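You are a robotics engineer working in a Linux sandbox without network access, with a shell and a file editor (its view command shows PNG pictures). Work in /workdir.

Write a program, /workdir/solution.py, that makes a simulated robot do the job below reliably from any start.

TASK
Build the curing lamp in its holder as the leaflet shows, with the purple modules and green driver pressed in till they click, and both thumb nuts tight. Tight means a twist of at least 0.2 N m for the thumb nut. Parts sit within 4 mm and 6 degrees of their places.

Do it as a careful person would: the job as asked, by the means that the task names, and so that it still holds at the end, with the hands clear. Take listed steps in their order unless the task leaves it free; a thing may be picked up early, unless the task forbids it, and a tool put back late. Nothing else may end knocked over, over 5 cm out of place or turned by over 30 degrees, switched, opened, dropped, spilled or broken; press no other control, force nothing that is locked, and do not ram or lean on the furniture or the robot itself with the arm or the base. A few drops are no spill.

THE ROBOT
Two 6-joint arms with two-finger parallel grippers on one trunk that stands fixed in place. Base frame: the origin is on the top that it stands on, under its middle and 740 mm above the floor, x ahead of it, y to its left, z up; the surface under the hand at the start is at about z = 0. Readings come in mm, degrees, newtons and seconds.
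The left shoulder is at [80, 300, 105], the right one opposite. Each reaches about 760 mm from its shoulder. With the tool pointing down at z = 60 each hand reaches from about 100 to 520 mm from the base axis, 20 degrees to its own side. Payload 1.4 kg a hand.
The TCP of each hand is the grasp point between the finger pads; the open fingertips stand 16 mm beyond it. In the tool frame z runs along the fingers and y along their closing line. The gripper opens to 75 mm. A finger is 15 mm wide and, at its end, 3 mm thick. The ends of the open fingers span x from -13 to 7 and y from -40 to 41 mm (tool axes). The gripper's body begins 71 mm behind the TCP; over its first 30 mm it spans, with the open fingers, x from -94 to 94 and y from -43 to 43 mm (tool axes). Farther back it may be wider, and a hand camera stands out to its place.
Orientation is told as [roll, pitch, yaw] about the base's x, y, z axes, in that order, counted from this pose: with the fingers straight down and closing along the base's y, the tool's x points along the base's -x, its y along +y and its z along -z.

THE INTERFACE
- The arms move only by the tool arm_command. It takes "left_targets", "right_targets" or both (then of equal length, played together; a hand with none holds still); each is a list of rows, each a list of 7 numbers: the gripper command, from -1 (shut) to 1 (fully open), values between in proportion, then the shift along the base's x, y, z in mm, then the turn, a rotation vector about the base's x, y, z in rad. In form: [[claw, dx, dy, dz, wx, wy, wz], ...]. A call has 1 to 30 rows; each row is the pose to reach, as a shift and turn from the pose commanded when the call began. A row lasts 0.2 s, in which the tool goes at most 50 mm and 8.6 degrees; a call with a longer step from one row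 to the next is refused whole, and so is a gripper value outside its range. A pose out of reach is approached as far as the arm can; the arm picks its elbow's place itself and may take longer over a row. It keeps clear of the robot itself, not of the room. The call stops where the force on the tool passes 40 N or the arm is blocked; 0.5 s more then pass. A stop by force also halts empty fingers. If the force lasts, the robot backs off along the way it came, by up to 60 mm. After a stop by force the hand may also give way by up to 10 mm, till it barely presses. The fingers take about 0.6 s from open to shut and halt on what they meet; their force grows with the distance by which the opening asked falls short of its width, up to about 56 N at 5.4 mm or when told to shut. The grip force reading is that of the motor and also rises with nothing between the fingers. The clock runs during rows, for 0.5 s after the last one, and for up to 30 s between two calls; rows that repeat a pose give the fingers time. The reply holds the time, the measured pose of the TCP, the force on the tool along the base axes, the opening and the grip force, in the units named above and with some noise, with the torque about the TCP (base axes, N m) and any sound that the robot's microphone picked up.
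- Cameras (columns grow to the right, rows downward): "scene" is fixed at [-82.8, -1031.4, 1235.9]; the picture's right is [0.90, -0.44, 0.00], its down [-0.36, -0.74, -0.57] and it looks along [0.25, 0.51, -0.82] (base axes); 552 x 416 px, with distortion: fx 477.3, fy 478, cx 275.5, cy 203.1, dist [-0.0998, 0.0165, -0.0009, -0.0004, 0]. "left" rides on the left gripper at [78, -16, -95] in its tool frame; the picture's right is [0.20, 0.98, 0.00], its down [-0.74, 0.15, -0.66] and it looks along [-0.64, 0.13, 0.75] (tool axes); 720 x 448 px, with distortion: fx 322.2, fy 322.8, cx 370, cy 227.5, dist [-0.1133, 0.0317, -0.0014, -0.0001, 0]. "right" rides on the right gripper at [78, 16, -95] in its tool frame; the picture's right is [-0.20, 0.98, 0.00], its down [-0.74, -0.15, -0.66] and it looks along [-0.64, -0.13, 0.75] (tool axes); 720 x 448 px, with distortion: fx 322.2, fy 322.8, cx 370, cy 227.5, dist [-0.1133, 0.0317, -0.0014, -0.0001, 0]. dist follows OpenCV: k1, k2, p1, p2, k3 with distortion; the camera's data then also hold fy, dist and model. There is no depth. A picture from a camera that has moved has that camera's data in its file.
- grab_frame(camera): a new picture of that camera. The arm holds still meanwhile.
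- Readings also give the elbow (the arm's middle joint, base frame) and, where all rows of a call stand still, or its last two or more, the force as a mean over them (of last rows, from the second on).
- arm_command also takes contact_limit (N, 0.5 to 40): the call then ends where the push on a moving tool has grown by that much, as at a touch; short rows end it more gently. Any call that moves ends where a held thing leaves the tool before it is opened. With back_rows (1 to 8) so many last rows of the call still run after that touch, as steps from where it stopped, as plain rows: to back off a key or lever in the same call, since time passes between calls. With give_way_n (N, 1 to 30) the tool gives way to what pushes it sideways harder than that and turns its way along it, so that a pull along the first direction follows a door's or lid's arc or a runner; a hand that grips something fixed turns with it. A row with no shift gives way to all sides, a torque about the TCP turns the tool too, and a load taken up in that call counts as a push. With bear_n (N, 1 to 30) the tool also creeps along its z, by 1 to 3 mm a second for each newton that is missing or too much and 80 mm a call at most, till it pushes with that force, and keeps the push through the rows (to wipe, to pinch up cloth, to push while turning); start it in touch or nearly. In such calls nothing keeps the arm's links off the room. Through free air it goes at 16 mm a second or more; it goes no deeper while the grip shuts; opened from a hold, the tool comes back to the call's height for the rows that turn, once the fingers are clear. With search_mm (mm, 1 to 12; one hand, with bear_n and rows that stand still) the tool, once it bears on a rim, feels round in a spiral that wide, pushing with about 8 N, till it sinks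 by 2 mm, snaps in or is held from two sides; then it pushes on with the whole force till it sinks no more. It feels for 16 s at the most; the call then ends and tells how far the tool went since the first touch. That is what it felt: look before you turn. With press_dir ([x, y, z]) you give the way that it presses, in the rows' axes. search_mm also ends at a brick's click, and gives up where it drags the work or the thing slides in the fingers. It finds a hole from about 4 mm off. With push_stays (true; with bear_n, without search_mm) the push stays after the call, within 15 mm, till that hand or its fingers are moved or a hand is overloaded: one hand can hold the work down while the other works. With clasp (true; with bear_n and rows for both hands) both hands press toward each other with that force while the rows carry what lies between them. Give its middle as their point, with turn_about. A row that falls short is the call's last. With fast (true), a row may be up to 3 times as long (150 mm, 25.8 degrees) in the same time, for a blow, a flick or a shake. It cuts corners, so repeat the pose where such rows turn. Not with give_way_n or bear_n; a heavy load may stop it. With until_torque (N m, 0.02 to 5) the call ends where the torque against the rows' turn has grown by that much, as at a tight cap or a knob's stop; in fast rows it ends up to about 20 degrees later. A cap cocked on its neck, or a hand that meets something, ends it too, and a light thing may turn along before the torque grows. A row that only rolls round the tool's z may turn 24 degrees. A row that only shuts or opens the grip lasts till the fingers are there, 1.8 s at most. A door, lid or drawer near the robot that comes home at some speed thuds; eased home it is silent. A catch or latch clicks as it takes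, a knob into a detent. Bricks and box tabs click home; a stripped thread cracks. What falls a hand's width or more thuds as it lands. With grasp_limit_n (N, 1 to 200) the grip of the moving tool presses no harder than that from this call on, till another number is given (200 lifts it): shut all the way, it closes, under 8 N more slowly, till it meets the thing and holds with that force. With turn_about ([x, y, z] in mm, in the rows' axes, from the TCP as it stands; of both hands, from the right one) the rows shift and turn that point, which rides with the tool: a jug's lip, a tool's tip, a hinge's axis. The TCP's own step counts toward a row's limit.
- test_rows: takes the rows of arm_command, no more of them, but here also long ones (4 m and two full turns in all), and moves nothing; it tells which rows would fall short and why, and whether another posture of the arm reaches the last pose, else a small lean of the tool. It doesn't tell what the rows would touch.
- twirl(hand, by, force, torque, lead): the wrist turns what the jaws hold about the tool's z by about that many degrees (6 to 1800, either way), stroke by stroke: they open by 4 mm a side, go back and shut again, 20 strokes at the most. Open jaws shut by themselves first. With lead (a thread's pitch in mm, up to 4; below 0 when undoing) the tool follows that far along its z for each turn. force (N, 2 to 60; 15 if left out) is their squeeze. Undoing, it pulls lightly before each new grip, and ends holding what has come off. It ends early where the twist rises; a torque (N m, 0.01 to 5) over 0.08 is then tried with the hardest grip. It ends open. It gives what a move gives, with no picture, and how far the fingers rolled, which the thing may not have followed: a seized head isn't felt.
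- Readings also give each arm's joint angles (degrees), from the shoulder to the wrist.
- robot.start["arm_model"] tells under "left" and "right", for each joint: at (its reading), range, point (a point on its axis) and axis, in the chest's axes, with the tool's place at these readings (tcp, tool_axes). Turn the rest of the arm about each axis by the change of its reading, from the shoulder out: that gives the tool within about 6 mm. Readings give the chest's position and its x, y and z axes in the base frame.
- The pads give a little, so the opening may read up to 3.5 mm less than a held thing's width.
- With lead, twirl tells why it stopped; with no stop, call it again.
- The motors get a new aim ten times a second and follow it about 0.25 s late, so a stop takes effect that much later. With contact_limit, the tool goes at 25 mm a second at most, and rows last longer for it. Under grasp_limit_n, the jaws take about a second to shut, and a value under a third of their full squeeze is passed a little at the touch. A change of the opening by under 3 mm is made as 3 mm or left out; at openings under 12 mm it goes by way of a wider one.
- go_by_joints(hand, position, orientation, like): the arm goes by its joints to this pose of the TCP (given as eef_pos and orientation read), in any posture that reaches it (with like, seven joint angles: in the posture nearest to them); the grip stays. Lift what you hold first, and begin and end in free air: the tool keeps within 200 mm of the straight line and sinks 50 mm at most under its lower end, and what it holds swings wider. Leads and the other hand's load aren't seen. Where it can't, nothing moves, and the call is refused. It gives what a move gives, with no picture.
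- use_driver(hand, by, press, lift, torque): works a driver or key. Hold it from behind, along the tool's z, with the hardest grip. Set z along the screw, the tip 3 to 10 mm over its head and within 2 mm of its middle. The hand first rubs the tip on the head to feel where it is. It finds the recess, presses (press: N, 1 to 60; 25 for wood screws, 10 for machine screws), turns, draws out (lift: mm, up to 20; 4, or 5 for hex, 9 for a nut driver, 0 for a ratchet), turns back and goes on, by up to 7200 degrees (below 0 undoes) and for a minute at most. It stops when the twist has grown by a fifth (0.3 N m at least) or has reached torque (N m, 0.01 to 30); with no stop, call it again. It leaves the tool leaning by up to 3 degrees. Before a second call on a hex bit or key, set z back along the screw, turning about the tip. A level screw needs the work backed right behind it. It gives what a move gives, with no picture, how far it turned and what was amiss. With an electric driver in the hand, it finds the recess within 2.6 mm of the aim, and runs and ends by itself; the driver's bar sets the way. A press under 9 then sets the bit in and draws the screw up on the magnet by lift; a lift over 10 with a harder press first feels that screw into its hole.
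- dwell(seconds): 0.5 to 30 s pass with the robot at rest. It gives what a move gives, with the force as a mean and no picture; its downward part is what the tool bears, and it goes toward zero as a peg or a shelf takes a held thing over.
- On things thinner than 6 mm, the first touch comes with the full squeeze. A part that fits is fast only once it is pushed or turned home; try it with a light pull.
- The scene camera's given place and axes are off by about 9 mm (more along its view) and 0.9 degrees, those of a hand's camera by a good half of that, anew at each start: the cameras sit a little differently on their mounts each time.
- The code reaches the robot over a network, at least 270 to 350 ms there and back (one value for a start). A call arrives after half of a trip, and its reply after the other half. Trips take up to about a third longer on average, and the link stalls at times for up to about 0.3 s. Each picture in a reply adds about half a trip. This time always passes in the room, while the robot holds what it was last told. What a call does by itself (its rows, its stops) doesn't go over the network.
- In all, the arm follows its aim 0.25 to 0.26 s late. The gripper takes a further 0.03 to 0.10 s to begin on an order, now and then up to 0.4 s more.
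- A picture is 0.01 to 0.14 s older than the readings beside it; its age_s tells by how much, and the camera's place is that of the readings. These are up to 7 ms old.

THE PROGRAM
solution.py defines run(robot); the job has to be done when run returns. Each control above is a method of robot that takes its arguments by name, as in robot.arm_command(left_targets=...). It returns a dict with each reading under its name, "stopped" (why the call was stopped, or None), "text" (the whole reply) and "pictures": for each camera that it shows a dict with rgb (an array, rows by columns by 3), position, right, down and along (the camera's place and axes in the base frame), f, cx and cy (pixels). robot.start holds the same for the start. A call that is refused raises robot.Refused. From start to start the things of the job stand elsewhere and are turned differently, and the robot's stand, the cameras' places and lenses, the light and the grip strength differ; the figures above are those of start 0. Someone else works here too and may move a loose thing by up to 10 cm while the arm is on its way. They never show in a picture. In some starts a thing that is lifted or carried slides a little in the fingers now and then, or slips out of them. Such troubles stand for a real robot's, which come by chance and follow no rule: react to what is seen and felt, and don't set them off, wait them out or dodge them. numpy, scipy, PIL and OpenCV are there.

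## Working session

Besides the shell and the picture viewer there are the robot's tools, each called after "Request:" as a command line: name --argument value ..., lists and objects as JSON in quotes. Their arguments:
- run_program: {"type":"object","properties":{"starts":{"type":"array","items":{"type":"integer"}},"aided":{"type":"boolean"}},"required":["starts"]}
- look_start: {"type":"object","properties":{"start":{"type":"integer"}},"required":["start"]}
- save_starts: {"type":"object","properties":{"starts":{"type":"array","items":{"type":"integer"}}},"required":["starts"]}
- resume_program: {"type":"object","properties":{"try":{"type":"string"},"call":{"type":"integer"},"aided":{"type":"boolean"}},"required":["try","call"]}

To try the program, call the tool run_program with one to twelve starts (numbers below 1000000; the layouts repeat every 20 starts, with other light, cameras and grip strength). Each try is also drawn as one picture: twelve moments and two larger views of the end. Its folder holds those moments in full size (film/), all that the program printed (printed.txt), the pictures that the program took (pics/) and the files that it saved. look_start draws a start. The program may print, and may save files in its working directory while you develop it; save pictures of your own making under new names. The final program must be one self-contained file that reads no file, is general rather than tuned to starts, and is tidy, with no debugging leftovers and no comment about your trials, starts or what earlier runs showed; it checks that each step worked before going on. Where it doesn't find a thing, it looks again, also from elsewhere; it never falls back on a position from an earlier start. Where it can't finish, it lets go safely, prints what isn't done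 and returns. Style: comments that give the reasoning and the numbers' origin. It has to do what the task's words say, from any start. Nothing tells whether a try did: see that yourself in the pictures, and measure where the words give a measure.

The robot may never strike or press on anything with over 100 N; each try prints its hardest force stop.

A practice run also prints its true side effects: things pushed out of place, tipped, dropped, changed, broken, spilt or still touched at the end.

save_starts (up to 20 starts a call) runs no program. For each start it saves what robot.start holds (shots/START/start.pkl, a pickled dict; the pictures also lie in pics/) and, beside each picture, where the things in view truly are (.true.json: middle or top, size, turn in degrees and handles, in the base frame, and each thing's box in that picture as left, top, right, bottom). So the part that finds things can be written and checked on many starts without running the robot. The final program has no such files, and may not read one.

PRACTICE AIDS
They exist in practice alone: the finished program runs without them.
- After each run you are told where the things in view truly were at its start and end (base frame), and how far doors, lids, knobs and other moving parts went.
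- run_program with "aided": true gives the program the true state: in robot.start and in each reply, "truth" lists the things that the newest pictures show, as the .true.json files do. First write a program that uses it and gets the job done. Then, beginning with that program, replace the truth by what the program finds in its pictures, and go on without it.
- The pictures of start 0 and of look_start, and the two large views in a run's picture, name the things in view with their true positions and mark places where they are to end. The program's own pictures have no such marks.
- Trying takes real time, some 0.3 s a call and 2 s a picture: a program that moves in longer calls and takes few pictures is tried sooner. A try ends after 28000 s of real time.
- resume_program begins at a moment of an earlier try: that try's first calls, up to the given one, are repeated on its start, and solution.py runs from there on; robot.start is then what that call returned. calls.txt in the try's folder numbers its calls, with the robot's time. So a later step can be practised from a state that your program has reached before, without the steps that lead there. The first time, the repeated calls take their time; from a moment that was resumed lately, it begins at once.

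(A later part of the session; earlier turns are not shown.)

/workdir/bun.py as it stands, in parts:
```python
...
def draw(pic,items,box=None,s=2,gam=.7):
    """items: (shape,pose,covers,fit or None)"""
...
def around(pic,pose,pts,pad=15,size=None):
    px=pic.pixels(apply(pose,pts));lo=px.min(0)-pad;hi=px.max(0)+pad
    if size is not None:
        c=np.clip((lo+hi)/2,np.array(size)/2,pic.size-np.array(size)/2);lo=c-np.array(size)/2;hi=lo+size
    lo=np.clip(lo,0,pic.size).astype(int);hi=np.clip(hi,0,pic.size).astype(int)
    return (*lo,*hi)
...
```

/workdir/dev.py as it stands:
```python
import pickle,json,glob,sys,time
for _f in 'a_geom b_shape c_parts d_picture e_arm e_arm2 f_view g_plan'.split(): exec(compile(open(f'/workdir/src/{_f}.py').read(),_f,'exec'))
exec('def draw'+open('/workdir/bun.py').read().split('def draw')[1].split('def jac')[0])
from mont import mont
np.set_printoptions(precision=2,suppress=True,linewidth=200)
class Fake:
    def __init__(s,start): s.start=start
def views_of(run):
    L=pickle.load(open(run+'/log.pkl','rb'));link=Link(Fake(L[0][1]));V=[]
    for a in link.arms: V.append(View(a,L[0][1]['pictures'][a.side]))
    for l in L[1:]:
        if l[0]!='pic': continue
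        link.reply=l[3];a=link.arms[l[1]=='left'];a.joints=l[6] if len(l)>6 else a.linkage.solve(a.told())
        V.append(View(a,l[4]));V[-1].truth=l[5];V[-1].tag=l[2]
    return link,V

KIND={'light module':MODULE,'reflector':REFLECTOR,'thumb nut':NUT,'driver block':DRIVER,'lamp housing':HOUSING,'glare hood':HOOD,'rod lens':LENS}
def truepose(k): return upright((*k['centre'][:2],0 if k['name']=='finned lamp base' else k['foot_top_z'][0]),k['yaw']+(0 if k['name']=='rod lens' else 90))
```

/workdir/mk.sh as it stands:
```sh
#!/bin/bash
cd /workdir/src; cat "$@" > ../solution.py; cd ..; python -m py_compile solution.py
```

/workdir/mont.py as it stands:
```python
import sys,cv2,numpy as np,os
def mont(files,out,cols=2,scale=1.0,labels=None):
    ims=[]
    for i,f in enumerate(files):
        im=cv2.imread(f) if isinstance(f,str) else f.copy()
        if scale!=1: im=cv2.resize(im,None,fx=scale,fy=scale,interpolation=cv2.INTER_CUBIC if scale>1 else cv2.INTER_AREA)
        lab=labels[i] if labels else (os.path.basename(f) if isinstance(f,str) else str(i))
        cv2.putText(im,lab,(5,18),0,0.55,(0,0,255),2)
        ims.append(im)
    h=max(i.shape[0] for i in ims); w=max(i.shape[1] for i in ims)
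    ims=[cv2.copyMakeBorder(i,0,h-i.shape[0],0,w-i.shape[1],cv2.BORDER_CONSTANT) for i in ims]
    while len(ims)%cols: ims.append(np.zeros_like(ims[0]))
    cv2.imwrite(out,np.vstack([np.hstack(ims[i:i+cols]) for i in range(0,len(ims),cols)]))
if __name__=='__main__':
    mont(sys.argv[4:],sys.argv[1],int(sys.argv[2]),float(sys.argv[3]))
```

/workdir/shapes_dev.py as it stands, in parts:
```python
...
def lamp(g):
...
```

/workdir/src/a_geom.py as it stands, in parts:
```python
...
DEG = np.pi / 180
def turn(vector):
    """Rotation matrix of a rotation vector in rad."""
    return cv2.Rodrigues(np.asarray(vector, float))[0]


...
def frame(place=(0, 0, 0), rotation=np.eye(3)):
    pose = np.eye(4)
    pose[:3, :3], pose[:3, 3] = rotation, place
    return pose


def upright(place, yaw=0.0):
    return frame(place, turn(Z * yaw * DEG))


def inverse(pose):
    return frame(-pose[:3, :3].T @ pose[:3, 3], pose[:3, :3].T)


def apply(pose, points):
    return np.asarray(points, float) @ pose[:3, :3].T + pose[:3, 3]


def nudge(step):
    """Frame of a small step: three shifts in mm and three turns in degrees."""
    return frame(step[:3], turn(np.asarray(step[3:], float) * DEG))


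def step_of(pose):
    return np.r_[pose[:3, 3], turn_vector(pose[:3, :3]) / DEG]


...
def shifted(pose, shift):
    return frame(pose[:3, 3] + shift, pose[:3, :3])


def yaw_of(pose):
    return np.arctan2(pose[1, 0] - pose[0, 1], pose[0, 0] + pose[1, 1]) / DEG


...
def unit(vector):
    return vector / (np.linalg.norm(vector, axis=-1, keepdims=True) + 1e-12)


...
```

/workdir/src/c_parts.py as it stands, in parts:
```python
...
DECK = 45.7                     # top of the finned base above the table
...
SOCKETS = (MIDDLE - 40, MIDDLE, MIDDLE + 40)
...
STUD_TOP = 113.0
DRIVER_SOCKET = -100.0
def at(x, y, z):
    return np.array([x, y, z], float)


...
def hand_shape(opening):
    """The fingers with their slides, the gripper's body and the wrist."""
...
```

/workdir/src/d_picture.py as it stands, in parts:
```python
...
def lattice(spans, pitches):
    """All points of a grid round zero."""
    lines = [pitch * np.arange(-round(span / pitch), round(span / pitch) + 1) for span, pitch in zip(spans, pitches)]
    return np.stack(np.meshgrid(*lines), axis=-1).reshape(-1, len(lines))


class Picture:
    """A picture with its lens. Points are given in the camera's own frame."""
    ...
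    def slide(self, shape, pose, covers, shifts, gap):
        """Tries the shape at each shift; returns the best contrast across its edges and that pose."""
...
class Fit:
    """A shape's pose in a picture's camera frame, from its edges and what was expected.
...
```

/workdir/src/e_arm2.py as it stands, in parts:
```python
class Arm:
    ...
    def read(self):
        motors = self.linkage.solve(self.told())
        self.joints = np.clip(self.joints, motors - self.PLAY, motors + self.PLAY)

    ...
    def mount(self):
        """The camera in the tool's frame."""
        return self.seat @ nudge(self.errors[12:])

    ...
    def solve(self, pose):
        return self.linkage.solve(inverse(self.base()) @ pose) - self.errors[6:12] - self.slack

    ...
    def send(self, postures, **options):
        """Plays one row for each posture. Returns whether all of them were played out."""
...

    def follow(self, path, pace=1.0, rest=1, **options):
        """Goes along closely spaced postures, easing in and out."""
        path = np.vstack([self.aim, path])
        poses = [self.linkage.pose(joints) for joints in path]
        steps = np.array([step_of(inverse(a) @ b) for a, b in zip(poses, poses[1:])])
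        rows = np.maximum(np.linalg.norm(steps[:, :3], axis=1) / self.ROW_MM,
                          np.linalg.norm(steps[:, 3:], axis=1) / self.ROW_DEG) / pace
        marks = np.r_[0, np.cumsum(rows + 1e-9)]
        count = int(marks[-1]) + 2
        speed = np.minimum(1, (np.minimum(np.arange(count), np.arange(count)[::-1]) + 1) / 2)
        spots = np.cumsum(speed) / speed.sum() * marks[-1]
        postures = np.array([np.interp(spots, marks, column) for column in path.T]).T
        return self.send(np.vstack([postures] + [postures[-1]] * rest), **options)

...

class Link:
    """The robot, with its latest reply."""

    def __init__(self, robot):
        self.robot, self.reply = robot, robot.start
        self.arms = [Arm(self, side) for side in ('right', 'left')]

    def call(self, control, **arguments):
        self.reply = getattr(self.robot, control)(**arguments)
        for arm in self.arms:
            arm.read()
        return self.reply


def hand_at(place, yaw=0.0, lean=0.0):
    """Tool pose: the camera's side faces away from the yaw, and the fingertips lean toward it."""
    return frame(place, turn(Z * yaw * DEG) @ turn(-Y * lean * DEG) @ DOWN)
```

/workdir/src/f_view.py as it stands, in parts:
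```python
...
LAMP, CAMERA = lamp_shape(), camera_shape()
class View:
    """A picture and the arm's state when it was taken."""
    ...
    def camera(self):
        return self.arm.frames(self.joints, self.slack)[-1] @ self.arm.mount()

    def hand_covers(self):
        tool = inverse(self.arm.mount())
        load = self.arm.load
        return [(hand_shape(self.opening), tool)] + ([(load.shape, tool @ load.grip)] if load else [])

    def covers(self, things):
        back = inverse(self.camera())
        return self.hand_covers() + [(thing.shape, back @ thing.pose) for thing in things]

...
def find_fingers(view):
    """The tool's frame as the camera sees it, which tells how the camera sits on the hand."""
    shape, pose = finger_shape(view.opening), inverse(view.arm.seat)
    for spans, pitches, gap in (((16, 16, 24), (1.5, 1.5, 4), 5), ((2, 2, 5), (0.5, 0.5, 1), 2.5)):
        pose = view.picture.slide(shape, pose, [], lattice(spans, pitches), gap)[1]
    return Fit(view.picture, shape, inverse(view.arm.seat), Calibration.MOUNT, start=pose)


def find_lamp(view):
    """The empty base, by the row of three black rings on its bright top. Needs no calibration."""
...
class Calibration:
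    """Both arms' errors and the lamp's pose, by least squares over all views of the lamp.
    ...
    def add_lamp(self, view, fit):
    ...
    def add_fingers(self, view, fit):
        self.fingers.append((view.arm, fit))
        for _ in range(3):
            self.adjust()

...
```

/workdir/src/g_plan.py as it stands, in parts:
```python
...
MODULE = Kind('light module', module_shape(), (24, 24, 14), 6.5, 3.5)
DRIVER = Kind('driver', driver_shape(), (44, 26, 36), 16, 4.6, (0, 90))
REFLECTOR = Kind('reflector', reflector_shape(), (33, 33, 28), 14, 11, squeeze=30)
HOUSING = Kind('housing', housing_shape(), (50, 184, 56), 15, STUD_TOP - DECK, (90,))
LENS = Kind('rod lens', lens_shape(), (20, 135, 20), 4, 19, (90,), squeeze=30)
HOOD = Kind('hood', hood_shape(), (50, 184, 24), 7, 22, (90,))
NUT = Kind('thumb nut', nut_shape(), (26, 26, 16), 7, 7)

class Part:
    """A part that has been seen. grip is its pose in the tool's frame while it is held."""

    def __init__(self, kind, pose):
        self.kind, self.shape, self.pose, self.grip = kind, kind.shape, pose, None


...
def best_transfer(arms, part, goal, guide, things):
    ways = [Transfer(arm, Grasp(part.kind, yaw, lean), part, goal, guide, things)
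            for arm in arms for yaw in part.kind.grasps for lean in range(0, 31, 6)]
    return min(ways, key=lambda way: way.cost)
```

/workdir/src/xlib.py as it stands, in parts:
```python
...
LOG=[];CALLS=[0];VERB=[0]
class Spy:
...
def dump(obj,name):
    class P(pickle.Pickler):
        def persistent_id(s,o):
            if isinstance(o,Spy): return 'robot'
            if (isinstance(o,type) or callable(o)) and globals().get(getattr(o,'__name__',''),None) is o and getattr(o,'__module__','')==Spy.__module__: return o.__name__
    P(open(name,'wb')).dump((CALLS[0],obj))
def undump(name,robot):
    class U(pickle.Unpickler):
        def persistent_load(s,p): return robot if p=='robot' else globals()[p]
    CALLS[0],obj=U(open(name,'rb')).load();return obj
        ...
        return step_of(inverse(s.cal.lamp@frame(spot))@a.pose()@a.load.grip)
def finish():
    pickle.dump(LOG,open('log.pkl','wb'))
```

```bash
cd /workdir && python - <<'E'
s=open('src/e_arm2.py').read()
i=s.index('    def follow(');j=s.index('class Link:')
s=s[:i]+'''    def follow(self, *legs, pace=1.0, **options):
        """Goes along legs of closely spaced postures, easing into and out of each."""
        postures = [self.aim]
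        for leg in legs:
            path = np.vstack([postures[-1], leg])
            poses = [self.linkage.pose(joints) for joints in path]
            steps = np.array([step_of(inverse(a) @ b) for a, b in zip(poses, poses[1:])])
            rows = np.maximum(np.linalg.norm(steps[:, :3], axis=1) / self.ROW_MM,
                              np.linalg.norm(steps[:, 3:], axis=1) / self.ROW_DEG) / pace
            marks = np.r_[0, np.cumsum(rows + 1e-9)]
            speed = np.r_[0.5, np.ones(int(marks[-1])), 0.5]
            spots = np.cumsum(speed) / speed.sum() * marks[-1]
            postures += list(np.array([np.interp(spots, marks, column) for column in path.T]).T)
        return self.send(np.array(postures[1:]), **options)

    def line(self, pose):
        """Postures along the straight way from the command to a pose."""
        begin = self.pose(self.aim)
        step = step_of(inverse(begin) @ pose)
        count = 2 + int(max(np.linalg.norm(step[:3]) / 10, np.linalg.norm(step[3:]) / 2))
        return np.array([self.nearest(begin @ nudge(step * share)) for share in np.linspace(0, 1, count)[1:]])

    def nearest(self, pose):
        """The posture for a pose. Where the wrist can't keep its attitude so far out, the tool leans outward."""
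        outward = unit((pose[:3, 3] - self.linkage.foot) * [1, 1, 0])
        low, high = self.linkage.limits.T
        for lean in np.arange(0, 60, 0.5):
            joints = self.solve(frame(pose[:3, 3], turn(np.cross(outward, Z) * lean * DEG) @ pose[:3, :3]))
            if joints[3] < high[3] - 1:
                return np.clip(joints, low + 1, high - 1)
        return self.aim

    def lowest(self, joints):
        """Height of the lowest point of the fingers and their load."""
        points = [16 * Z] if self.load is None else np.r_[[16 * Z], apply(self.load.grip, self.load.shape.points)]
        return apply(self.pose(joints), points)[:, 2].min()

    def rise(self, pose, height):
        """Postures from a pose straight up, till nothing in the hand is below that height."""
        path = [self.nearest(pose)]
        while self.lowest(path[-1]) < height and len(path) < 30:
            path.append(self.nearest(shifted(pose, 10 * len(path) * Z)))
        return np.array(path)

    def tucked(self, joints):
        """A posture high up and drawn in, in which the arm can swivel over everything on the table."""
        level = self.linkage.solve(hand_at(self.linkage.foot * [1, 1, 0] + at(235, 0, 215), 0, 15))
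        return np.r_[joints[0], level[1:5], joints[5]]

    def go(self, pose, pace=1.0, **options):
        return self.follow(self.line(pose), pace=pace, **options)

    def travel(self, pose):
        """Goes up, over and down to a pose; the studs are the tallest things on the way."""
        up, down = self.rise(self.pose(self.aim), STUD_TOP + 20), self.rise(pose, STUD_TOP + 20)[::-1]
        stations = [up[-1], down[0]]
        if abs(up[-1][0] - down[0][0]) > 15:
            stations[1:1] = map(self.tucked, stations)
        over = np.vstack([np.linspace(a, b, 15) for a, b in zip(stations, stations[1:])])
        return self.follow(*[leg for leg in (up, over, down) if len(leg) > 1])

    def creep(self, poses):
        """Plays small steps. Each joint is led by as much as its friction would make it trail."""
        want = np.array([self.nearest(pose) for pose in poses])
        ahead = np.r_[want[1:], want[-1:]] - np.r_[[self.joints], want[:-1]]
        return self.send(want + self.LAG * np.clip(ahead / 0.1, -1, 1))

    def settle(self, pose, within=0.6, rounds=3):
        """Brings the tool onto a pose close by. A fading tremble frees the joints from their friction."""
        want = self.nearest(pose)
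        tremble = (np.linspace(2.2, 0, 9) * (-1) ** np.arange(9))[:, None] * self.LAG * [1, 1, -1, 1, 1, 1]
        for _ in range(rounds):
            if not self.send(want + tremble):
                return False
            if np.linalg.norm(step_of(inverse(self.pose(want)) @ self.pose())) < within:
                break
            self.aim = want - 0.6 * (want - self.joints)  # the command lay elsewhere than was thought
        return True

    def grip(self, opening, **options):
        self.opening = opening
        return self.send(np.array([self.aim] * 2), **options)


'''+s[j:]
open('src/e_arm2.py','w').write(s)
s=open('src/xlib.py').read()
i=s.index('class Part:');j=s.index('def finish')
s=s[:i]+s[j:]
open('src/xlib.py','w').write(s)
E
cat > src/x3.py <<'E'
KIND={'light module':MODULE,'reflector':REFLECTOR,'thumb nut':NUT,'driver block':DRIVER,'lamp housing':HOUSING,'glare hood':HOOD,'rod lens':LENS}
class Lampp:
    shape=LAMP
    def __init__(s,cal): s.cal=cal
    pose=property(lambda s:s.cal.lamp)
class X:
    def __init__(s,robot):
        s.robot=robot;s.link=Link(robot);s.cal=Calibration(s.link.arms);s.mounted=[]
        for a in s.link.arms:
            v=View(a,robot.start['pictures'][a.side]);s.cal.add_fingers(v,find_fingers(v))
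        s.parts=[]
    def look(s,a,tag='',blind=False):
        d=s.robot.grab_frame(camera=a.side);v=View(a,d['pictures'][a.side]);v.slack=a.slack
        LOG.append(('pic',a.side,tag,{k:b for k,b in s.link.reply.items() if k!='pictures'},d['pictures'][a.side],d.get('truth'),a.joints.copy()))
        f=find_lamp(v) if blind else Fit(v.picture,LAMP,inverse(v.camera())@s.cal.lamp,(3,3,3,1,1,1),v.covers(s.mounted),6)
        if f is not None and f.share>.7 and f.count>60:
            before=None if s.cal.lamp is None else step_of(inverse(s.cal.lamp@frame(at(0,25,DECK)))@v.camera()@f.pose@frame(at(0,25,DECK)))
            s.cal.add_lamp(v,f)
            if VERB[0]>1 and tag=='over': print('  lamp',tag,round(f.share,2),f.count,before)
        elif tag=='over': print('  no lamp',f.share,f.count)
        LOG.append(('est',v.camera(),s.cal.lamp,a.mount(),None if a.load is None else (a.load.kind.name,a.load.grip),[(p.kind.name,p.pose) for p in s.mounted]))
        return v
    def calibrate(s,a):
        sg=1 if a.side=='left' else -1
        for az in (0,-40):
            u=np.array([np.cos(az*sg*DEG),np.sin(az*sg*DEG),0])
            a.travel(hand_at(a.linkage.foot*[1,1,0]+200*u+190*Z,az*sg,10));s.look(a,'survey',True)
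            if s.cal.lamp is not None: break
        p=apply(s.cal.lamp,(0,0,DECK));d=p-a.linkage.foot;az=np.arctan2(d[1],d[0])/DEG
        for k,(yaw,lean,roll) in enumerate(((0,25,0),(50,5,-15),(-50,5,15))):
            a.travel(hand_at(p,az+yaw,lean)@nudge([0,0,0,roll,0,0])@frame(-130*Z));s.look(a,'cal',k<2)
    def from_truth(s):
        t=s.robot.start['truth'];L=[k for k in t if k['name']=='finned lamp base'][0]
        M=s.cal.lamp@inverse(upright((*L['centre'][:2],0),L['yaw']+90))
        for k in t:
            if k['name'] in KIND: s.parts.append(Part(KIND[k['name']],M@upright((*k['centre'][:2],k['foot_top_z'][0]),k['yaw']+(0 if k['name']=='rod lens' else 90))))
    def true(s,kind):
        return [(k['centre'],k['yaw'],k['tilt'],k['foot_top_z']) for k in s.robot.truth if KIND.get(k['name']) is kind and abs(k['centre'][1]-s.cal.lamp[1,3])<140]
    def refit(s,v,p,span=10,tag=''):
        C=v.camera();cov=v.hand_covers();E=inverse(C)@p.pose
        sh=lattice((span,span,0),(1,1,1))@C[:3,:3]
        E=v.picture.slide(p.shape,E,cov,sh,2)[1]
        f=Fit(v.picture,p.shape,E,(5,5,1.5,.5,.5,.01 if p.kind.round else 5),cov,4)
        new=C@f.pose;print('  refit',tag,round(f.share,2),f.count,step_of(inverse(p.pose)@new),'z',new[2,3].round(2))
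        if f.share>.4: p.pose=upright(new[:3,3],yaw_of(new))
        return f
    def inhand(s,v,p):
        M=v.arm.mount();E=inverse(M)@p.grip;cov=v.hand_covers()[:1]
        f=Fit(v.picture,p.shape,E,(2,2,2,1,1,.01 if p.kind.round else 1),cov,4)
        print('  inhand',round(f.share,2),f.count,step_of(inverse(p.grip)@M@f.pose))
        if f.share>.4: p.grip=M@f.pose
        return f
    def fetch(s,kind,y,z):
        goal=s.cal.lamp@frame((0,y,z));p=[p for p in s.parts if p.kind is kind and p not in s.mounted][-1]
        w=best_transfer(s.link.arms[:1],p,goal,kind.guide,[Lampp(s.cal)]+[q for q in s.parts if q is not p]);a=w.arm
        p.pose=w.origin;G=lambda h:shifted(p.pose@w.grasp.pose,h*Z);s.seat=inverse(s.cal.lamp)@w.goal;s.w=w
        print(kind.name,'lean',w.grasp.lean,a.solve(G(0)),a.solve(w.goal@w.grasp.pose),'call',CALLS[0],'t',s.link.reply['clock'])
        a.opening=w.grasp.opening;a.travel(G(kind.size[2]-kind.tip+35));s.refit(s.look(a,'hover'),p)
        a.go(G(8));a.creep([G(h) for h in(5,2,0,0)]);s.refit(s.look(a,'near'),p,3)
        e=step_of(inverse(G(0))@a.pose())
        if np.linalg.norm(e[:3])>1.5: a.settle(G(0),1)
        print('  at grasp',e,step_of(inverse(G(0))@a.pose()))
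        a.grip(0,grasp_limit_n=kind.squeeze);p.grip=inverse(a.pose())@p.pose;p.grip[1,3]=0;a.load=p
        print('  grip',a['grip_width'],a['grip_force'])
        a.go(G(30));s.inhand(s.look(a,'lifted'),p)
        a.travel(s.T(a,kind.guide+10));s.inhand(s.look(a,'over'),p)
        a.settle(s.T(a,kind.guide+2.5));print('  settled',s.rel(a))
        return a,p
    def T(s,a,h,x=0,y=0): return s.cal.lamp@frame((x,y,h))@s.seat@inverse(a.load.grip)
    def rel(s,a):
        return step_of(s.seat@inverse(s.seat)@inverse(s.cal.lamp@frame(s.seat[:3,3]))@a.pose()@a.load.grip@inverse(frame((0,0,0),s.seat[:3,:3])))
    def show(s,a,tag): print('  ',tag,s.rel(a),np.array(a['contact_force']),a['grip_width'])
    def insert(s,a,p,below=4):
        g=p.kind.guide;a.creep([s.T(a,h) for h in list(np.linspace(g+1.5,g-7,7))+[g-7]]);s.show(a,'eased')
        if g-7>-below: a.go(s.T(a,-below),.25);s.show(a,'down')
    def press(s,a,p):
        for d in range(16,60,6):
            a.go(s.T(a,-d),.2);s.show(a,f'press {d}')
            if 'heard' in s.link.reply['text'] or a['contact_force'][2]>28: break
        a.go(s.T(a,-3),.5)
    def release(s,a,p):
        p.pose=a.pose()@p.grip;a.grip(s.w.grasp.width+10);a.load=None;s.mounted.append(p)
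        a.go(shifted(a.pose(),(p.kind.size[2]+20)*Z));s.refit(s.look(a,'after'),p,3,'after');print('  in lamp',step_of(inverse(s.cal.lamp)@p.pose)[[0,1,2,5]],s.true(p.kind))
E
cat > src/x2.py <<'E'
def run(robot):
    robot=Spy(robot);LOG.append(('start',dict(robot.start)));VERB[0]=2
    try:
        s=X(robot);b=s.link.arms[1];b.travel(hand_at((200,480,200),50,10));a=s.link.arms[0];s.calibrate(a);s.from_truth()
        for kind,y,z in [(MODULE,y,DECK) for y in SOCKETS]+[(DRIVER,DRIVER_SOCKET,DECK)]+[(REFLECTOR,SOCKETS[0],DECK+3.5)]:
            dump(s,f's{CALLS[0]}.pkl')
            a,p=s.fetch(kind,y,z);dump(s,f's{CALLS[0]}.pkl');s.insert(a,p)
            if kind in(MODULE,DRIVER): s.press(a,p)
            s.release(a,p)
        dump(s,f's{CALLS[0]}.pkl')
    finally: finish()
E
echo "a_geom.py b_shape.py c_parts.py d_picture.py e_arm.py e_arm2.py f_view.py g_plan.py" > base.txt;./mk.sh $(cat base.txt) xlib.py x3.py x2.py
```

```text
(no output)
```

Request:
run_program --starts '[0]' --aided true

```text
start 0: the program ran to its end; ended at 280 s after 143 calls; force stops 0; side effects: none; picture: runs/009_start0/film.png
truly, at the start (base frame, mm): reflector middle [297.0, 132.0, 18.0], turned -109.0 degrees; reflector middle [275.0, 66.0, 18.0], turned -109.0 degrees; reflector middle [252.0, -1.0, 18.0], turned -109.0 degrees; lamp housing middle [345.0, 42.0, 32.0], turned -109.0 degrees; rod lens middle [322.0, -670.0, 22.0], turned 1.0 degrees; glare hood middle [393.0, -669.0, 16.0], turned -89.0 degrees; light module middle [234.0, 154.0, 11.0], turned -109.0 degrees; light module middle [211.0, 87.0, 11.0], turned -109.0 degrees; light module middle [189.0, 21.0, 11.0], turned -109.0 degrees; thumb nut middle [252.0, -677.0, 12.0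], turned -89.0 degrees; thumb nut middle [254.0, -747.0, 12.0], turned -89.0 degrees; driver block middle [255.0, -597.0, 22.0], turned -89.0 degrees; finned lamp base middle [310.0, -300.0, 60.0], turned -90.0 degrees; leaflet middle [618.0, -400.0, 133.0], turned -76.0 degrees; kitting tray middle [282.0, 63.0, 7.0], turned -109.0 degrees; lens cradle middle [322.0, -670.0, 12.0], turned -89.0 degrees
truly, at the end (base frame, mm): reflector middle [297.0, 132.0, 18.0], turned -109.0 degrees; reflector middle [311.0, -316.0, 65.0], turned 30.0 degrees; lamp housing middle [345.0, 42.0, 32.0], turned -109.0 degrees; rod lens middle [322.0, -670.0, 22.0], turned 2.0 degrees; glare hood middle [393.0, -669.0, 16.0], turned -89.0 degrees; light module middle [310.0, -276.0, 54.0], turned -90.0 degrees; light module middle [310.0, -316.0, 53.0], turned -105.0 degrees; thumb nut middle [252.0, -677.0, 12.0], turned -89.0 degrees; thumb nut middle [254.0, -747.0, 12.0], turned -89.0 degrees; driver block middle [310.0, -401.0, 67.0], turned -88.0 degrees; finned lamp base middle [310.0, -301.0, 60.0], turned -90.0 degrees; leaflet middle [618.0, -400.0, 133.0], turned -76.0 degrees; lens cradle middle [322.0, -670.0, 12.0], turned -89.0 degrees; kitting tray middle [327.0, -670.0, 7.0], turned -89.0 degrees; kitting tray middle [282.0, 63.0, 7.0], turned -109.0 degrees
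5.    0.31 -1.82 -0.08] [-2.8  4.1 26.8] 22.5
   press 46 [-0.32  0.45 -7.59  0.13 -1.61 -0.07] [-2.9  4.  29.6] 22.5
  refit after 0.93 69 [ 0.76 -0.33  1.32  0.02 -0.02 -0.  ] z 45.15
  in lamp [ 0.43 65.62 45.15 89.72] [([310.0, -236.0, 54.0], 170.0, 0, [47.0, 61.0]), ([310.0, -276.0, 54.0], -90.0, 0, [47.0, 61.0]), ([310.0, -316.0, 53.0], -105.0, 0, [46.0, 60.0])]
driver lean 0 [-60.56  28.53  88.74  61.89  91.18  32.3 ] [-30.28   4.39 110.73  64.24  90.95  63.2 ] call 91 t 171.5
  refit  1.0 205 [-3.03  3.   -0.74  0.05  0.11  0.55] z 3.26
  refit  0.98 202 [-0.07  0.04 -0.51  0.02  0.14 -0.  ] z 2.75
  at grasp [ 0.04  1.23 -1.37  0.02 -0.23  0.03] [ 1.06  0.64 -0.29  0.12  0.15 -0.17]
  grip 43.0 55.9
  inhand 0.96 183 [-0.25  0.25  0.14  0.02  0.31  0.11]
  no lamp 0.672566371681416 76
  inhand 0.95 180 [-0.22 -0.04  0.05  0.01  0.33  0.08]
  settled [ 0.71 -0.84  7.22 -0.1   0.15 -0.21]
   eased [ 0.37  0.46  4.08 -0.04 -0.36  0.12] [ 1.6 -1.7  4.4] 43.0
   down [ 0.32  0.48  3.88 -0.04 -0.36  0.15] [ 2.1 -0.8  6.6] 43.0
   press 16 [ 0.6   1.14  3.62 -0.19 -1.05  0.36] [ 2.4 -1.8 14. ] 43.0
   press 22 [ 0.68  1.18  3.39 -0.12 -1.66  0.28] [ 1.4 -3.1 18.1] 43.0
   press 28 [ 0.7   1.21  3.26 -0.25 -2.06  0.29] [-0.5 -3.1 21.1] 43.0
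   press 34 [ 0.23  1.47  2.55 -0.16 -2.26  0.29] [-2.1 -3.2 25.5] 43.0
   press 40 [-0.84  2.2   0.36  0.04 -2.28  0.38] [-1.4 -3.  28. ] 43.0
   press 46 [-0.88  2.4  -1.43  0.15 -2.19  0.38] [-1.6 -3.4 31.6] 43.0
  refit after 0.67 138 [-0.12  2.42 -0.76 -0.02  0.09  2.79] z 49.03
  in lamp [   1.12 -101.29   49.03 -176.97] [([310.0, -401.0, 67.0], -88.0, 10, [47.0, 87.0])]
reflector lean 0 [ 64.59  21.29  99.69  58.06  90.25 -77.52] [-12.93  -0.3  115.35  64.37  90.88  65.62] call 120 t 225.9
  refit  0.81 118 [ 3.4   0.89  0.06 -0.04  0.02  0.  ] z 4.07
  refit  0.82 119 [ 0.45  0.04 -0.1  -0.07 -0.01 -0.  ] z 3.97
  at grasp [ 0.91  0.77 -2.2  -0.42  0.08 -0.2 ] [ 0.25  1.27 -0.32 -0.21 -0.08  0.1 ]
  grip 31.3 25.7
  inhand 0.75 89 [-0.77 -0.07 -0.   -0.13 -0.   -0.  ]
  lamp over 0.95 140 [0.92 0.6  0.13 0.28 0.06 0.12]
  inhand 0.87 104 [-0.04  0.07  0.19  0.13  0.02  0.  ]
  settled [-1.46  0.52 13.39 -0.03  0.37  0.01]
   eased [ 0.23  0.17  4.47 -0.09  0.01  0.16] [-0.7  0.1  0.6] 31.3
   down [ 0.57 -0.4   1.65 -0.14 -0.21  0.19] [ 2.6 -1.   6.1] 31.3
  refit after 0.9 130 [ 0.29  0.22 -0.67  0.02  0.02 -0.  ] z 50.18
  in lamp [  0.93 -15.55  50.18 -74.81] [([311.0, -316.0, 65.0], 30.0, 0, [51.0, 79.0])]
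```

```bash
ls /workdir/runs/009*/
```

```text
calls.txt
film
film.png
log.pkl
pics
printed.txt
s108.pkl
s120.pkl
s138.pkl
s143.pkl
s24.pkl
s36.pkl
s52.pkl
s63.pkl
s79.pkl
s9.pkl
s91.pkl
solution.py
```

```bash
cd /workdir && head -62 runs/009_start0/printed.txt | cut -c1-200; cat > pv.py <<'E'
from dev import *
run,tags=sys.argv[1:3];cols=int(sys.argv[3]) if len(sys.argv)>3 else 3
L=pickle.load(open(glob.glob(f'runs/{run}*')[0]+'/log.pkl','rb'))
P=[(i,l) for i,l in enumerate(l for l in L if l[0]=='pic')]
P=[(i,l) for i,l in P if l[2] in tags.split(',') or str(i) in tags.split(',')]
box=eval(sys.argv[4]) if len(sys.argv)>4 else (160,20,580,320);sc=float(sys.argv[5]) if len(sys.argv)>5 else 1
mont([cv2.resize((255*(l[4]['rgb'][box[1]:box[3],box[0]:box[2],::-1]/255)**.75).astype(np.uint8),None,fx=sc,fy=sc,interpolation=cv2.INTER_CUBIC) for i,l in P],'v/a.png',cols,labels=[f'{i} {l[2]}' for i,l in P])
E
python pv.py 009 over,after 4 '(190,20,540,300)'
```

```text
light module lean 0 [68.9  28.47 91.33 59.44 90.58  1.41] [  5.81  -1.01 118.69  61.83  90.56 -65.68] call 9 t 18.4
  refit  0.99 75 [-0.36  2.67  0.92  0.03 -0.02 -0.  ] z 4.93
  refit  0.96 73 [-0.26  1.84  0.52  0.01 -0.04  0.  ] z 5.45
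  at grasp [-0.44 -2.25 -0.19 -0.03 -0.03 -0.12] [0.39 0.41 0.7  0.06 0.19 0.08]
  grip 22.5 55.6
  inhand 1.0 51 [-0.67  0.01  0.64  0.07 -0.14 -0.  ]
  lamp over 0.96 158 [ 0.71 -0.14 -0.06 -0.37  0.09  0.08]
  inhand 1.0 51 [-0.19  0.07  0.35  0.03 -0.02 -0.  ]
  settled [-0.33  0.34  5.96 -0.04 -0.23 -0.15]
   eased [-0.13 -0.07  1.16 -0.07 -0.02 -0.02] [1.1 0.  3.9] 22.5
   down [-0.02 -0.06  1.07 -0.07 -0.02 -0.02] [0.3 0.3 4.2] 22.5
   press 16 [ 0.26 -0.69  0.35 -0.13 -0.52 -0.01] [ 1.2  1.7 12. ] 22.5
   press 22 [ 0.19 -1.58 -0.76 -0.49 -0.93 -0.17] [ 0.   2.4 15.1] 22.5
   press 28 [ 0.25 -1.58 -1.03 -0.47 -1.06 -0.17] [ 0.4  1.4 21.2] 22.5
   press 34 [ 0.24 -1.58 -1.57 -0.44 -1.37 -0.15] [-1.3  3.6 25.9] 22.5
   press 40 [-1.93 -1.85 -4.88 -0.65 -1.08 -0.17] [-1.6  3.6 27.9] 22.5
   press 46 [-2.1  -1.76 -5.39 -0.68 -1.18 -0.16] [-2.3  3.9 32.9] 22.5
    34 arm_command heard: snap
  refit after 0.96 73 [ 0.59 -0.05  0.15  0.05 -0.02  0.  ] z 46.08
  in lamp [ -0.08 -15.58  46.08  74.78] [([310.0, -315.0, 53.0], -105.0, 0, [46.0, 60.0])]
light module lean 0 [69.38 45.28 64.34 69.85 90.98  2.11] [ 15.34  -1.86 119.43  61.8   90.85 -71.09] call 36 t 68.2
  refit  0.91 69 [ 0.8   3.79  1.33 -0.   -0.01 -0.  ] z 5.33
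  refit  0.96 73 [ 0.2   0.95  1.93 -0.02 -0.05 -0.  ] z 7.27
  at grasp [ 1.16 -3.78  0.41  0.01 -0.13  0.09] [ 0.12 -0.23  0.67  0.06  0.07 -0.07]
  grip 22.5 56.0
  inhand 1.0 52 [-1.22 -0.    0.93  0.14 -0.17  0.  ]
  lamp over 0.98 165 [ 0.08  0.3  -0.38  0.21  0.02 -0.08]
  inhand 0.98 51 [-0.41  0.06  0.69  0.01 -0.13 -0.  ]
  settled [-0.9  -0.04  5.66 -0.08  0.1   0.09]
   eased [-0.03  0.2   0.99  0.04 -0.33  0.14] [1.  1.5 3.3] 22.5
   down [-0.04  0.17  0.99  0.04 -0.33  0.15] [0.7 0.4 2.8] 22.5
   press 16 [ 0.23 -0.42  0.44 -0.04 -0.8  -0.07] [ 1.1  0.5 14.1] 22.5
   press 22 [ 0.12 -0.29  0.14 -0.16 -0.99 -0.11] [ 0.5  1.2 18.1] 22.5
   press 28 [ 0.28 -0.47 -0.26 -0.17 -1.19 -0.18] [-0.8  2.6 22.6] 22.5
   press 34 [ 0.34 -0.62 -0.87 -0.2  -1.59 -0.2 ] [-2.   2.  24.7] 22.5
   press 40 [-1.86 -1.17 -4.37 -0.38 -1.28 -0.2 ] [-2.5  2.4 28.3] 22.5
  refit after 0.99 75 [-0.29 -0.2   0.54  0.05 -0.02  0.  ] z 47.0
  in lamp [ 0.21 24.39 47.   89.88] [([310.0, -275.0, 54.0], -90.0, 0, [47.0, 61.0]), ([310.0, -315.0, 53.0], -105.0, 0, [46.0, 60.0])]
light module lean 0 [ 74.59  50.22  55.73  73.63  90.73 -97.62] [ 23.57   1.05 116.68  61.76  90.74 -62.83] call 63 t 118.2
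  refit  0.65 48 [ 7.46 -1.11  0.69  0.02 -0.    0.  ] z 4.69
  refit  0.54 40 [ 1.6  -0.82  0.88  0.03 -0.04  0.  ] z 5.57
  at grasp [ 5.09  3.77 -0.06 -0.45  0.21  0.3 ] [-0.33 -0.15 -0.04  0.16 -0.09 -0.03]
  grip 22.5 55.8
  inhand 0.44 24 [-1.29 -0.53 -0.88 -0.03 -0.04  0.  ]
  lamp over 0.94 137 [ 0.86  1.42  0.77  0.18 -0.35  0.12]
  inhand 0.6 36 [-1.5  -0.67  0.84 -0.05 -0.39  0.  ]
  settled [-0.78  0.54  5.68 -0.03  0.06  0.12]
   eased [ 0.81  0.96 -1.92  0.06 -0.15  0.08] [1.4 0.8 0.4] 22.5
   down [ 0.76  0.94 -2.02  0.06 -0.15  0.08] [0.7 0.9 1.2] 22.5
   press 16 [ 1.48  1.34 -2.6   0.36 -0.79 -0.09] [ 2.   2.5 10.5] 22.5
   press 22 [ 1.45  1.34 -2.9   0.37 -0.79 -0.09] [ 1.1  2.6 14.5] 22.5
   press 28 [ 1.51  1.28 -3.2   0.45 -1.23 -0.19] [-0.8  3.  19. ] 22.5
   press 34 [ 1.52  1.41 -3.5   0.32 -1.72 -0.08] [-0.7  2.7 23.4] 22.5
   press 40 [ 0.97  1.11 -5.    0.31 -1.82 -0.08] [-2.8  4.1 26.8] 22.5
   press 46 [-0.32  0.45 -7.59  0.13 -1.61 -0.07] [-2.9  4.  29.6] 22.5
  refit after 0.93 69 [ 0.76 -0.33  1.32  0.02 -0.02 -0.  ] z 45.15
  in lamp [ 0.43 65.62 45.15 89.72] [([310.0, -236.0, 54.0], 170.0, 0, [47.0, 61.0]), ([310.0, -276.0, 54.0], -90.0, 0, [47.0, 61.0]), ([310.0, -316.0, 53.0], -105.0, 0, [46.0, 60.0])]
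driver lean 0 [-60.56  28.53  88.74  61.89  91.18  32.3 ] [-30.28   4.39 110.73  64.24  90.95  63.2 ] call 91 t 171.5
  refit  1.0 205 [-3.03  3.   -0.74  0.05  0.11  0.55] z 3.26
  refit  0.98 202 [-0.07  0.04 -0.51  0.02  0.14 -0.  ] z 2.75
  at grasp [ 0.04  1.23 -1.37  0.02 -0.23  0.03] [ 1.06  0.64 -0.29  0.12  0.15 -0.17]
  grip 43.0 55.9
```

View /workdir/v/a.png

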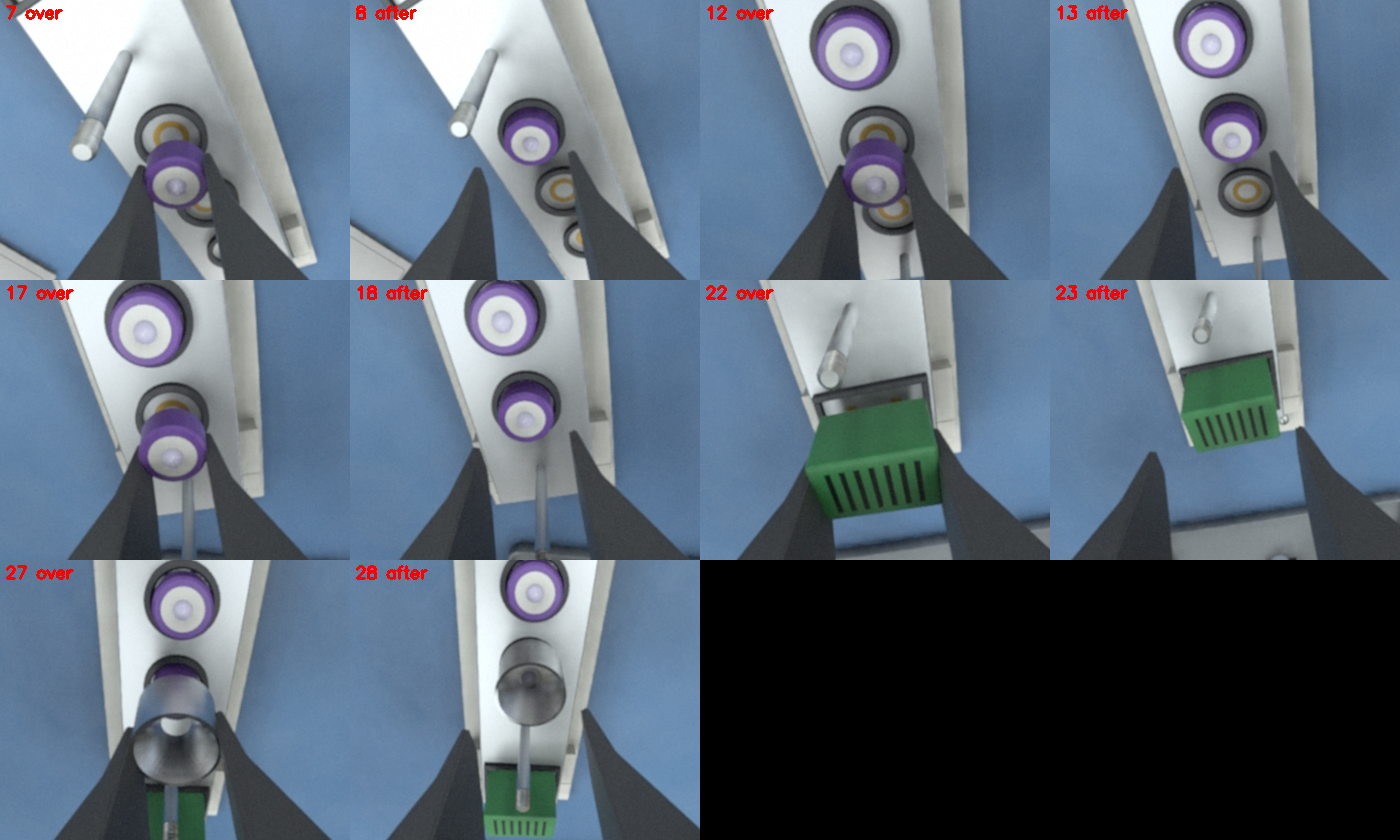

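```bash
cd /workdir && cat > src/x2.py <<'E'
def run(robot):
    robot=Spy(robot);VERB[0]=1
    try:
        s=undump('/workdir/runs/009_start0/s52.pkl',robot);a=s.link.arms[0];p=a.load
        s.insert(a,p)
        def st(tag): print(tag,s.rel(a),np.array(a['contact_force']),np.array(a['moment']))
        for d in (14,22,28):
            a.go(s.T(a,-d),.3);st(d)
            if 'heard' in s.link.reply['text']: break
            ang=np.arange(12)*np.pi/3;r=3*np.minimum(1,np.arange(12)[::-1]/3)
            a.creep([s.T(a,-d,x,y) for x,y in zip(r*np.cos(ang),r*np.sin(ang))]);st('wiggle')
            if 'heard' in s.link.reply['text']: break
        s.look(a);print(s.true(p.kind))
    finally: finish()
E
./mk.sh $(cat base.txt) xlib.py x3.py x2.py; python pv.py 009 4,5,6,14,15,16 3 '(190,20,540,300)' 1.3
```

```text
(no output)
```

Request:
resume_program --try "009_start0" --call 52 --aided true

```text
start 0: the program ran to its end; ended at 122 s after 9 calls; force stops 0; side effects: cl sink is still touched; cl led1 is still touched; picture: runs/010_start0/film.png
truly, at the start (base frame, mm): reflector middle [297.0, 132.0, 18.0], turned -109.0 degrees; reflector middle [275.0, 66.0, 18.0], turned -109.0 degrees; reflector middle [252.0, -1.0, 18.0], turned -109.0 degrees; lamp housing middle [345.0, 42.0, 32.0], turned -109.0 degrees; rod lens middle [322.0, -670.0, 22.0], turned 1.0 degrees; glare hood middle [393.0, -669.0, 16.0], turned -89.0 degrees; light module middle [234.0, 154.0, 11.0], turned -109.0 degrees; light module middle [211.0, 87.0, 11.0], turned -109.0 degrees; light module middle [189.0, 21.0, 11.0], turned -109.0 degrees; thumb nut middle [252.0, -677.0, 12.0], turned -89.0 degrees; thumb nut middle [254.0, -747.0, 12.0],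 turned -89.0 degrees; driver block middle [255.0, -597.0, 22.0], turned -89.0 degrees; finned lamp base middle [310.0, -300.0, 60.0], turned -90.0 degrees; leaflet middle [618.0, -400.0, 133.0], turned -76.0 degrees; kitting tray middle [282.0, 63.0, 7.0], turned -109.0 degrees; lens cradle middle [322.0, -670.0, 12.0], turned -89.0 degrees
truly, at the end (base frame, mm): reflector middle [297.0, 132.0, 18.0], turned -109.0 degrees; reflector middle [252.0, -1.0, 18.0], turned -109.0 degrees; lamp housing middle [345.0, 42.0, 32.0], turned -109.0 degrees; rod lens middle [322.0, -670.0, 22.0], turned 1.0 degrees; glare hood middle [393.0, -669.0, 16.0], turned -89.0 degrees; light module middle [310.0, -276.0, 55.0], turned -90.0 degrees; light module middle [310.0, -315.0, 53.0], turned -105.0 degrees; thumb nut middle [252.0, -677.0, 12.0], turned -89.0 degrees; thumb nut middle [254.0, -747.0, 12.0], turned -89.0 degrees; driver block middle [255.0, -597.0, 22.0], turned -89.0 degrees; finned lamp base middle [310.0, -300.0, 60.0], turned -90.0 degrees; leaflet middle [618.0, -400.0, 133.0], turned -76.0 degrees; kitting tray middle [282.0, 63.0, 7.0], turned -109.0 degrees; lens cradle middle [322.0, -670.0, 12.0], turned -89.0 degrees; kitting tray middle [327.0, -670.0, 7.0], turned -89.0 degrees
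   eased [-0.39  0.09  0.75  0.   -0.21  0.09] [-1.3  0.6  2.5] 22.5
   down [-0.33  0.12  0.75 -0.   -0.2   0.04] [1.8 0.5 3.9] 22.5
14 [-0.06 -0.01  0.25 -0.02 -0.4  -0.06] [ 0.5  1.2 14. ] [0.11 0.27 0.03]
wiggle [ 0.02 -0.55  0.34 -0.06 -1.   -0.22] [-3.1  0.  10.2] [ 0.12  0.11 -0.02]
22 [ 0.16 -0.56 -0.06 -0.06 -1.1  -0.21] [-1.6  2.9 17.4] [0.18 0.32 0.03]
wiggle [ 0.16 -0.52 -0.07 -0.19 -1.39 -0.31] [-4.6  0.9 17. ] [0.19 0.22 0.05]
28 [ 0.21 -0.5  -0.25 -0.13 -1.6  -0.31] [-1.8  2.5 23. ] [0.19 0.42 0.04]
wiggle [ 0.12 -0.92 -0.36 -0.7  -1.55 -0.29] [-4.7  1.3 20.9] [0.28 0.28 0.03]
[]
```

View /workdir/v/a.png

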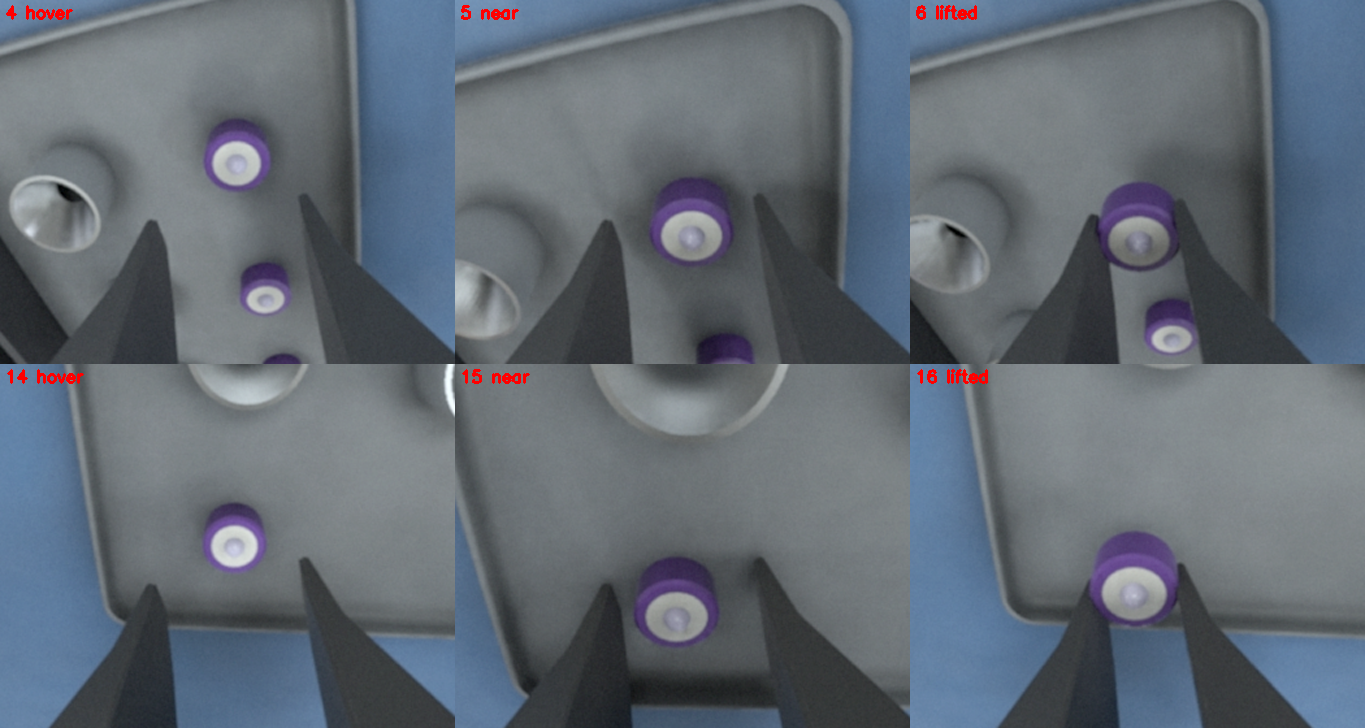

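```bash
cd /workdir && cat >> dev.py <<'E'
def shots(run):
    L=pickle.load(open(glob.glob(f'/workdir/runs/{run}*')[0]+'/log.pkl','rb'));out=[]
    for l,e in zip(L,L[1:]):
        if l[0]=='pic' and e[0]=='est': out.append(dict(side=l[1],tag=l[2],reply=l[3],pic=Picture(l[4]),truth=l[5],joints=l[6],cam=e[1],lamp=e[2],mount=e[3],load=e[4],mounted=e[5]))
    return out
E
cat > t4.py <<'E'
from dev import *
S=shots('009');ims=[]
for i in (5,6,7,10,11,12,15,16,17):
    s=S[i];M=s['mount'];cov=[(hand_shape(round(s['reply']['right_grip_width'],1)),inverse(M))]
    G=s['load'][1] if s['load'] else S[i+1]['load'][1];E=inverse(M)@G
    if not s['load']:
        E=s['pic'].slide(MODULE.shape,E,cov,lattice((8,8,8),(1,1,2)),2)[1]
    for k in range(3): f=Fit(s['pic'],MODULE.shape,E,(9,9,9,.5,.5,.01),cov,6);E=f.pose
    g=M@f.pose;t=[k for k in s['truth'] if k['name']=='light module']
    print(i,s['tag'],round(f.share,2),'in tool',g[:3,3],'tip over foot',round(g[2,3]-16,2),'world',(s['cam']@f.pose)[:3,3],np.std(f.miss[f.found]).round(2),np.sqrt(np.diag(np.linalg.inv(f.information[:3,:3]))))
    ims.append(draw(s['pic'],[f],around(s['pic'],f.pose,MODULE.shape.points,size=(100,100)),4))
mont(ims,'v/a.png',3)
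E
python t4.py
```

```text
5 near 0.96 in tool [ 0.58  2.29 22.4 ] tip over foot 6.4 world [180.05  21.37   5.74] 0.3 [0.52 0.15 0.77]
6 lifted 0.98 in tool [ 0.29  0.08 20.78] tip over foot 4.78 world [178.83  19.64  31.03] 0.32 [0.63 0.21 0.95]
7 over 0.98 in tool [ 0.3   0.1  20.73] tip over foot 4.73 world [ 304.9  -312.56   64.04] 0.28 [0.63 0.21 0.92]
10 near 0.99 in tool [ 0.01  3.99 20.3 ] tip over foot 4.3 world [201.85  88.11   9.06] 0.36 [0.55 0.15 0.76]
11 lifted 1.0 in tool [ 1.78  0.12 19.71] tip over foot 3.71 world [201.84  86.69  36.8 ] 0.35 [0.62 0.2  0.95]
12 over 0.96 in tool [ 1.86  0.14 19.62] tip over foot 3.62 world [ 306.79 -275.74   62.74] 0.34 [0.65 0.21 0.96]
15 near 0.93 in tool [-0.81 -2.32 17.48] tip over foot 1.48 world [224.86 154.29  10.63] 0.37 [0.61 0.22 0.78]
16 lifted 1.0 in tool [ 6.67  0.15 17.7 ] tip over foot 1.7 world [227.31 157.09  44.  ] 0.3 [0.46 0.17 0.74]
17 over 0.97 in tool [ 7.    0.27 17.49] tip over foot 1.49 world [ 304.28 -239.94   67.51] 0.4 [0.55 0.19 0.9 ]
```

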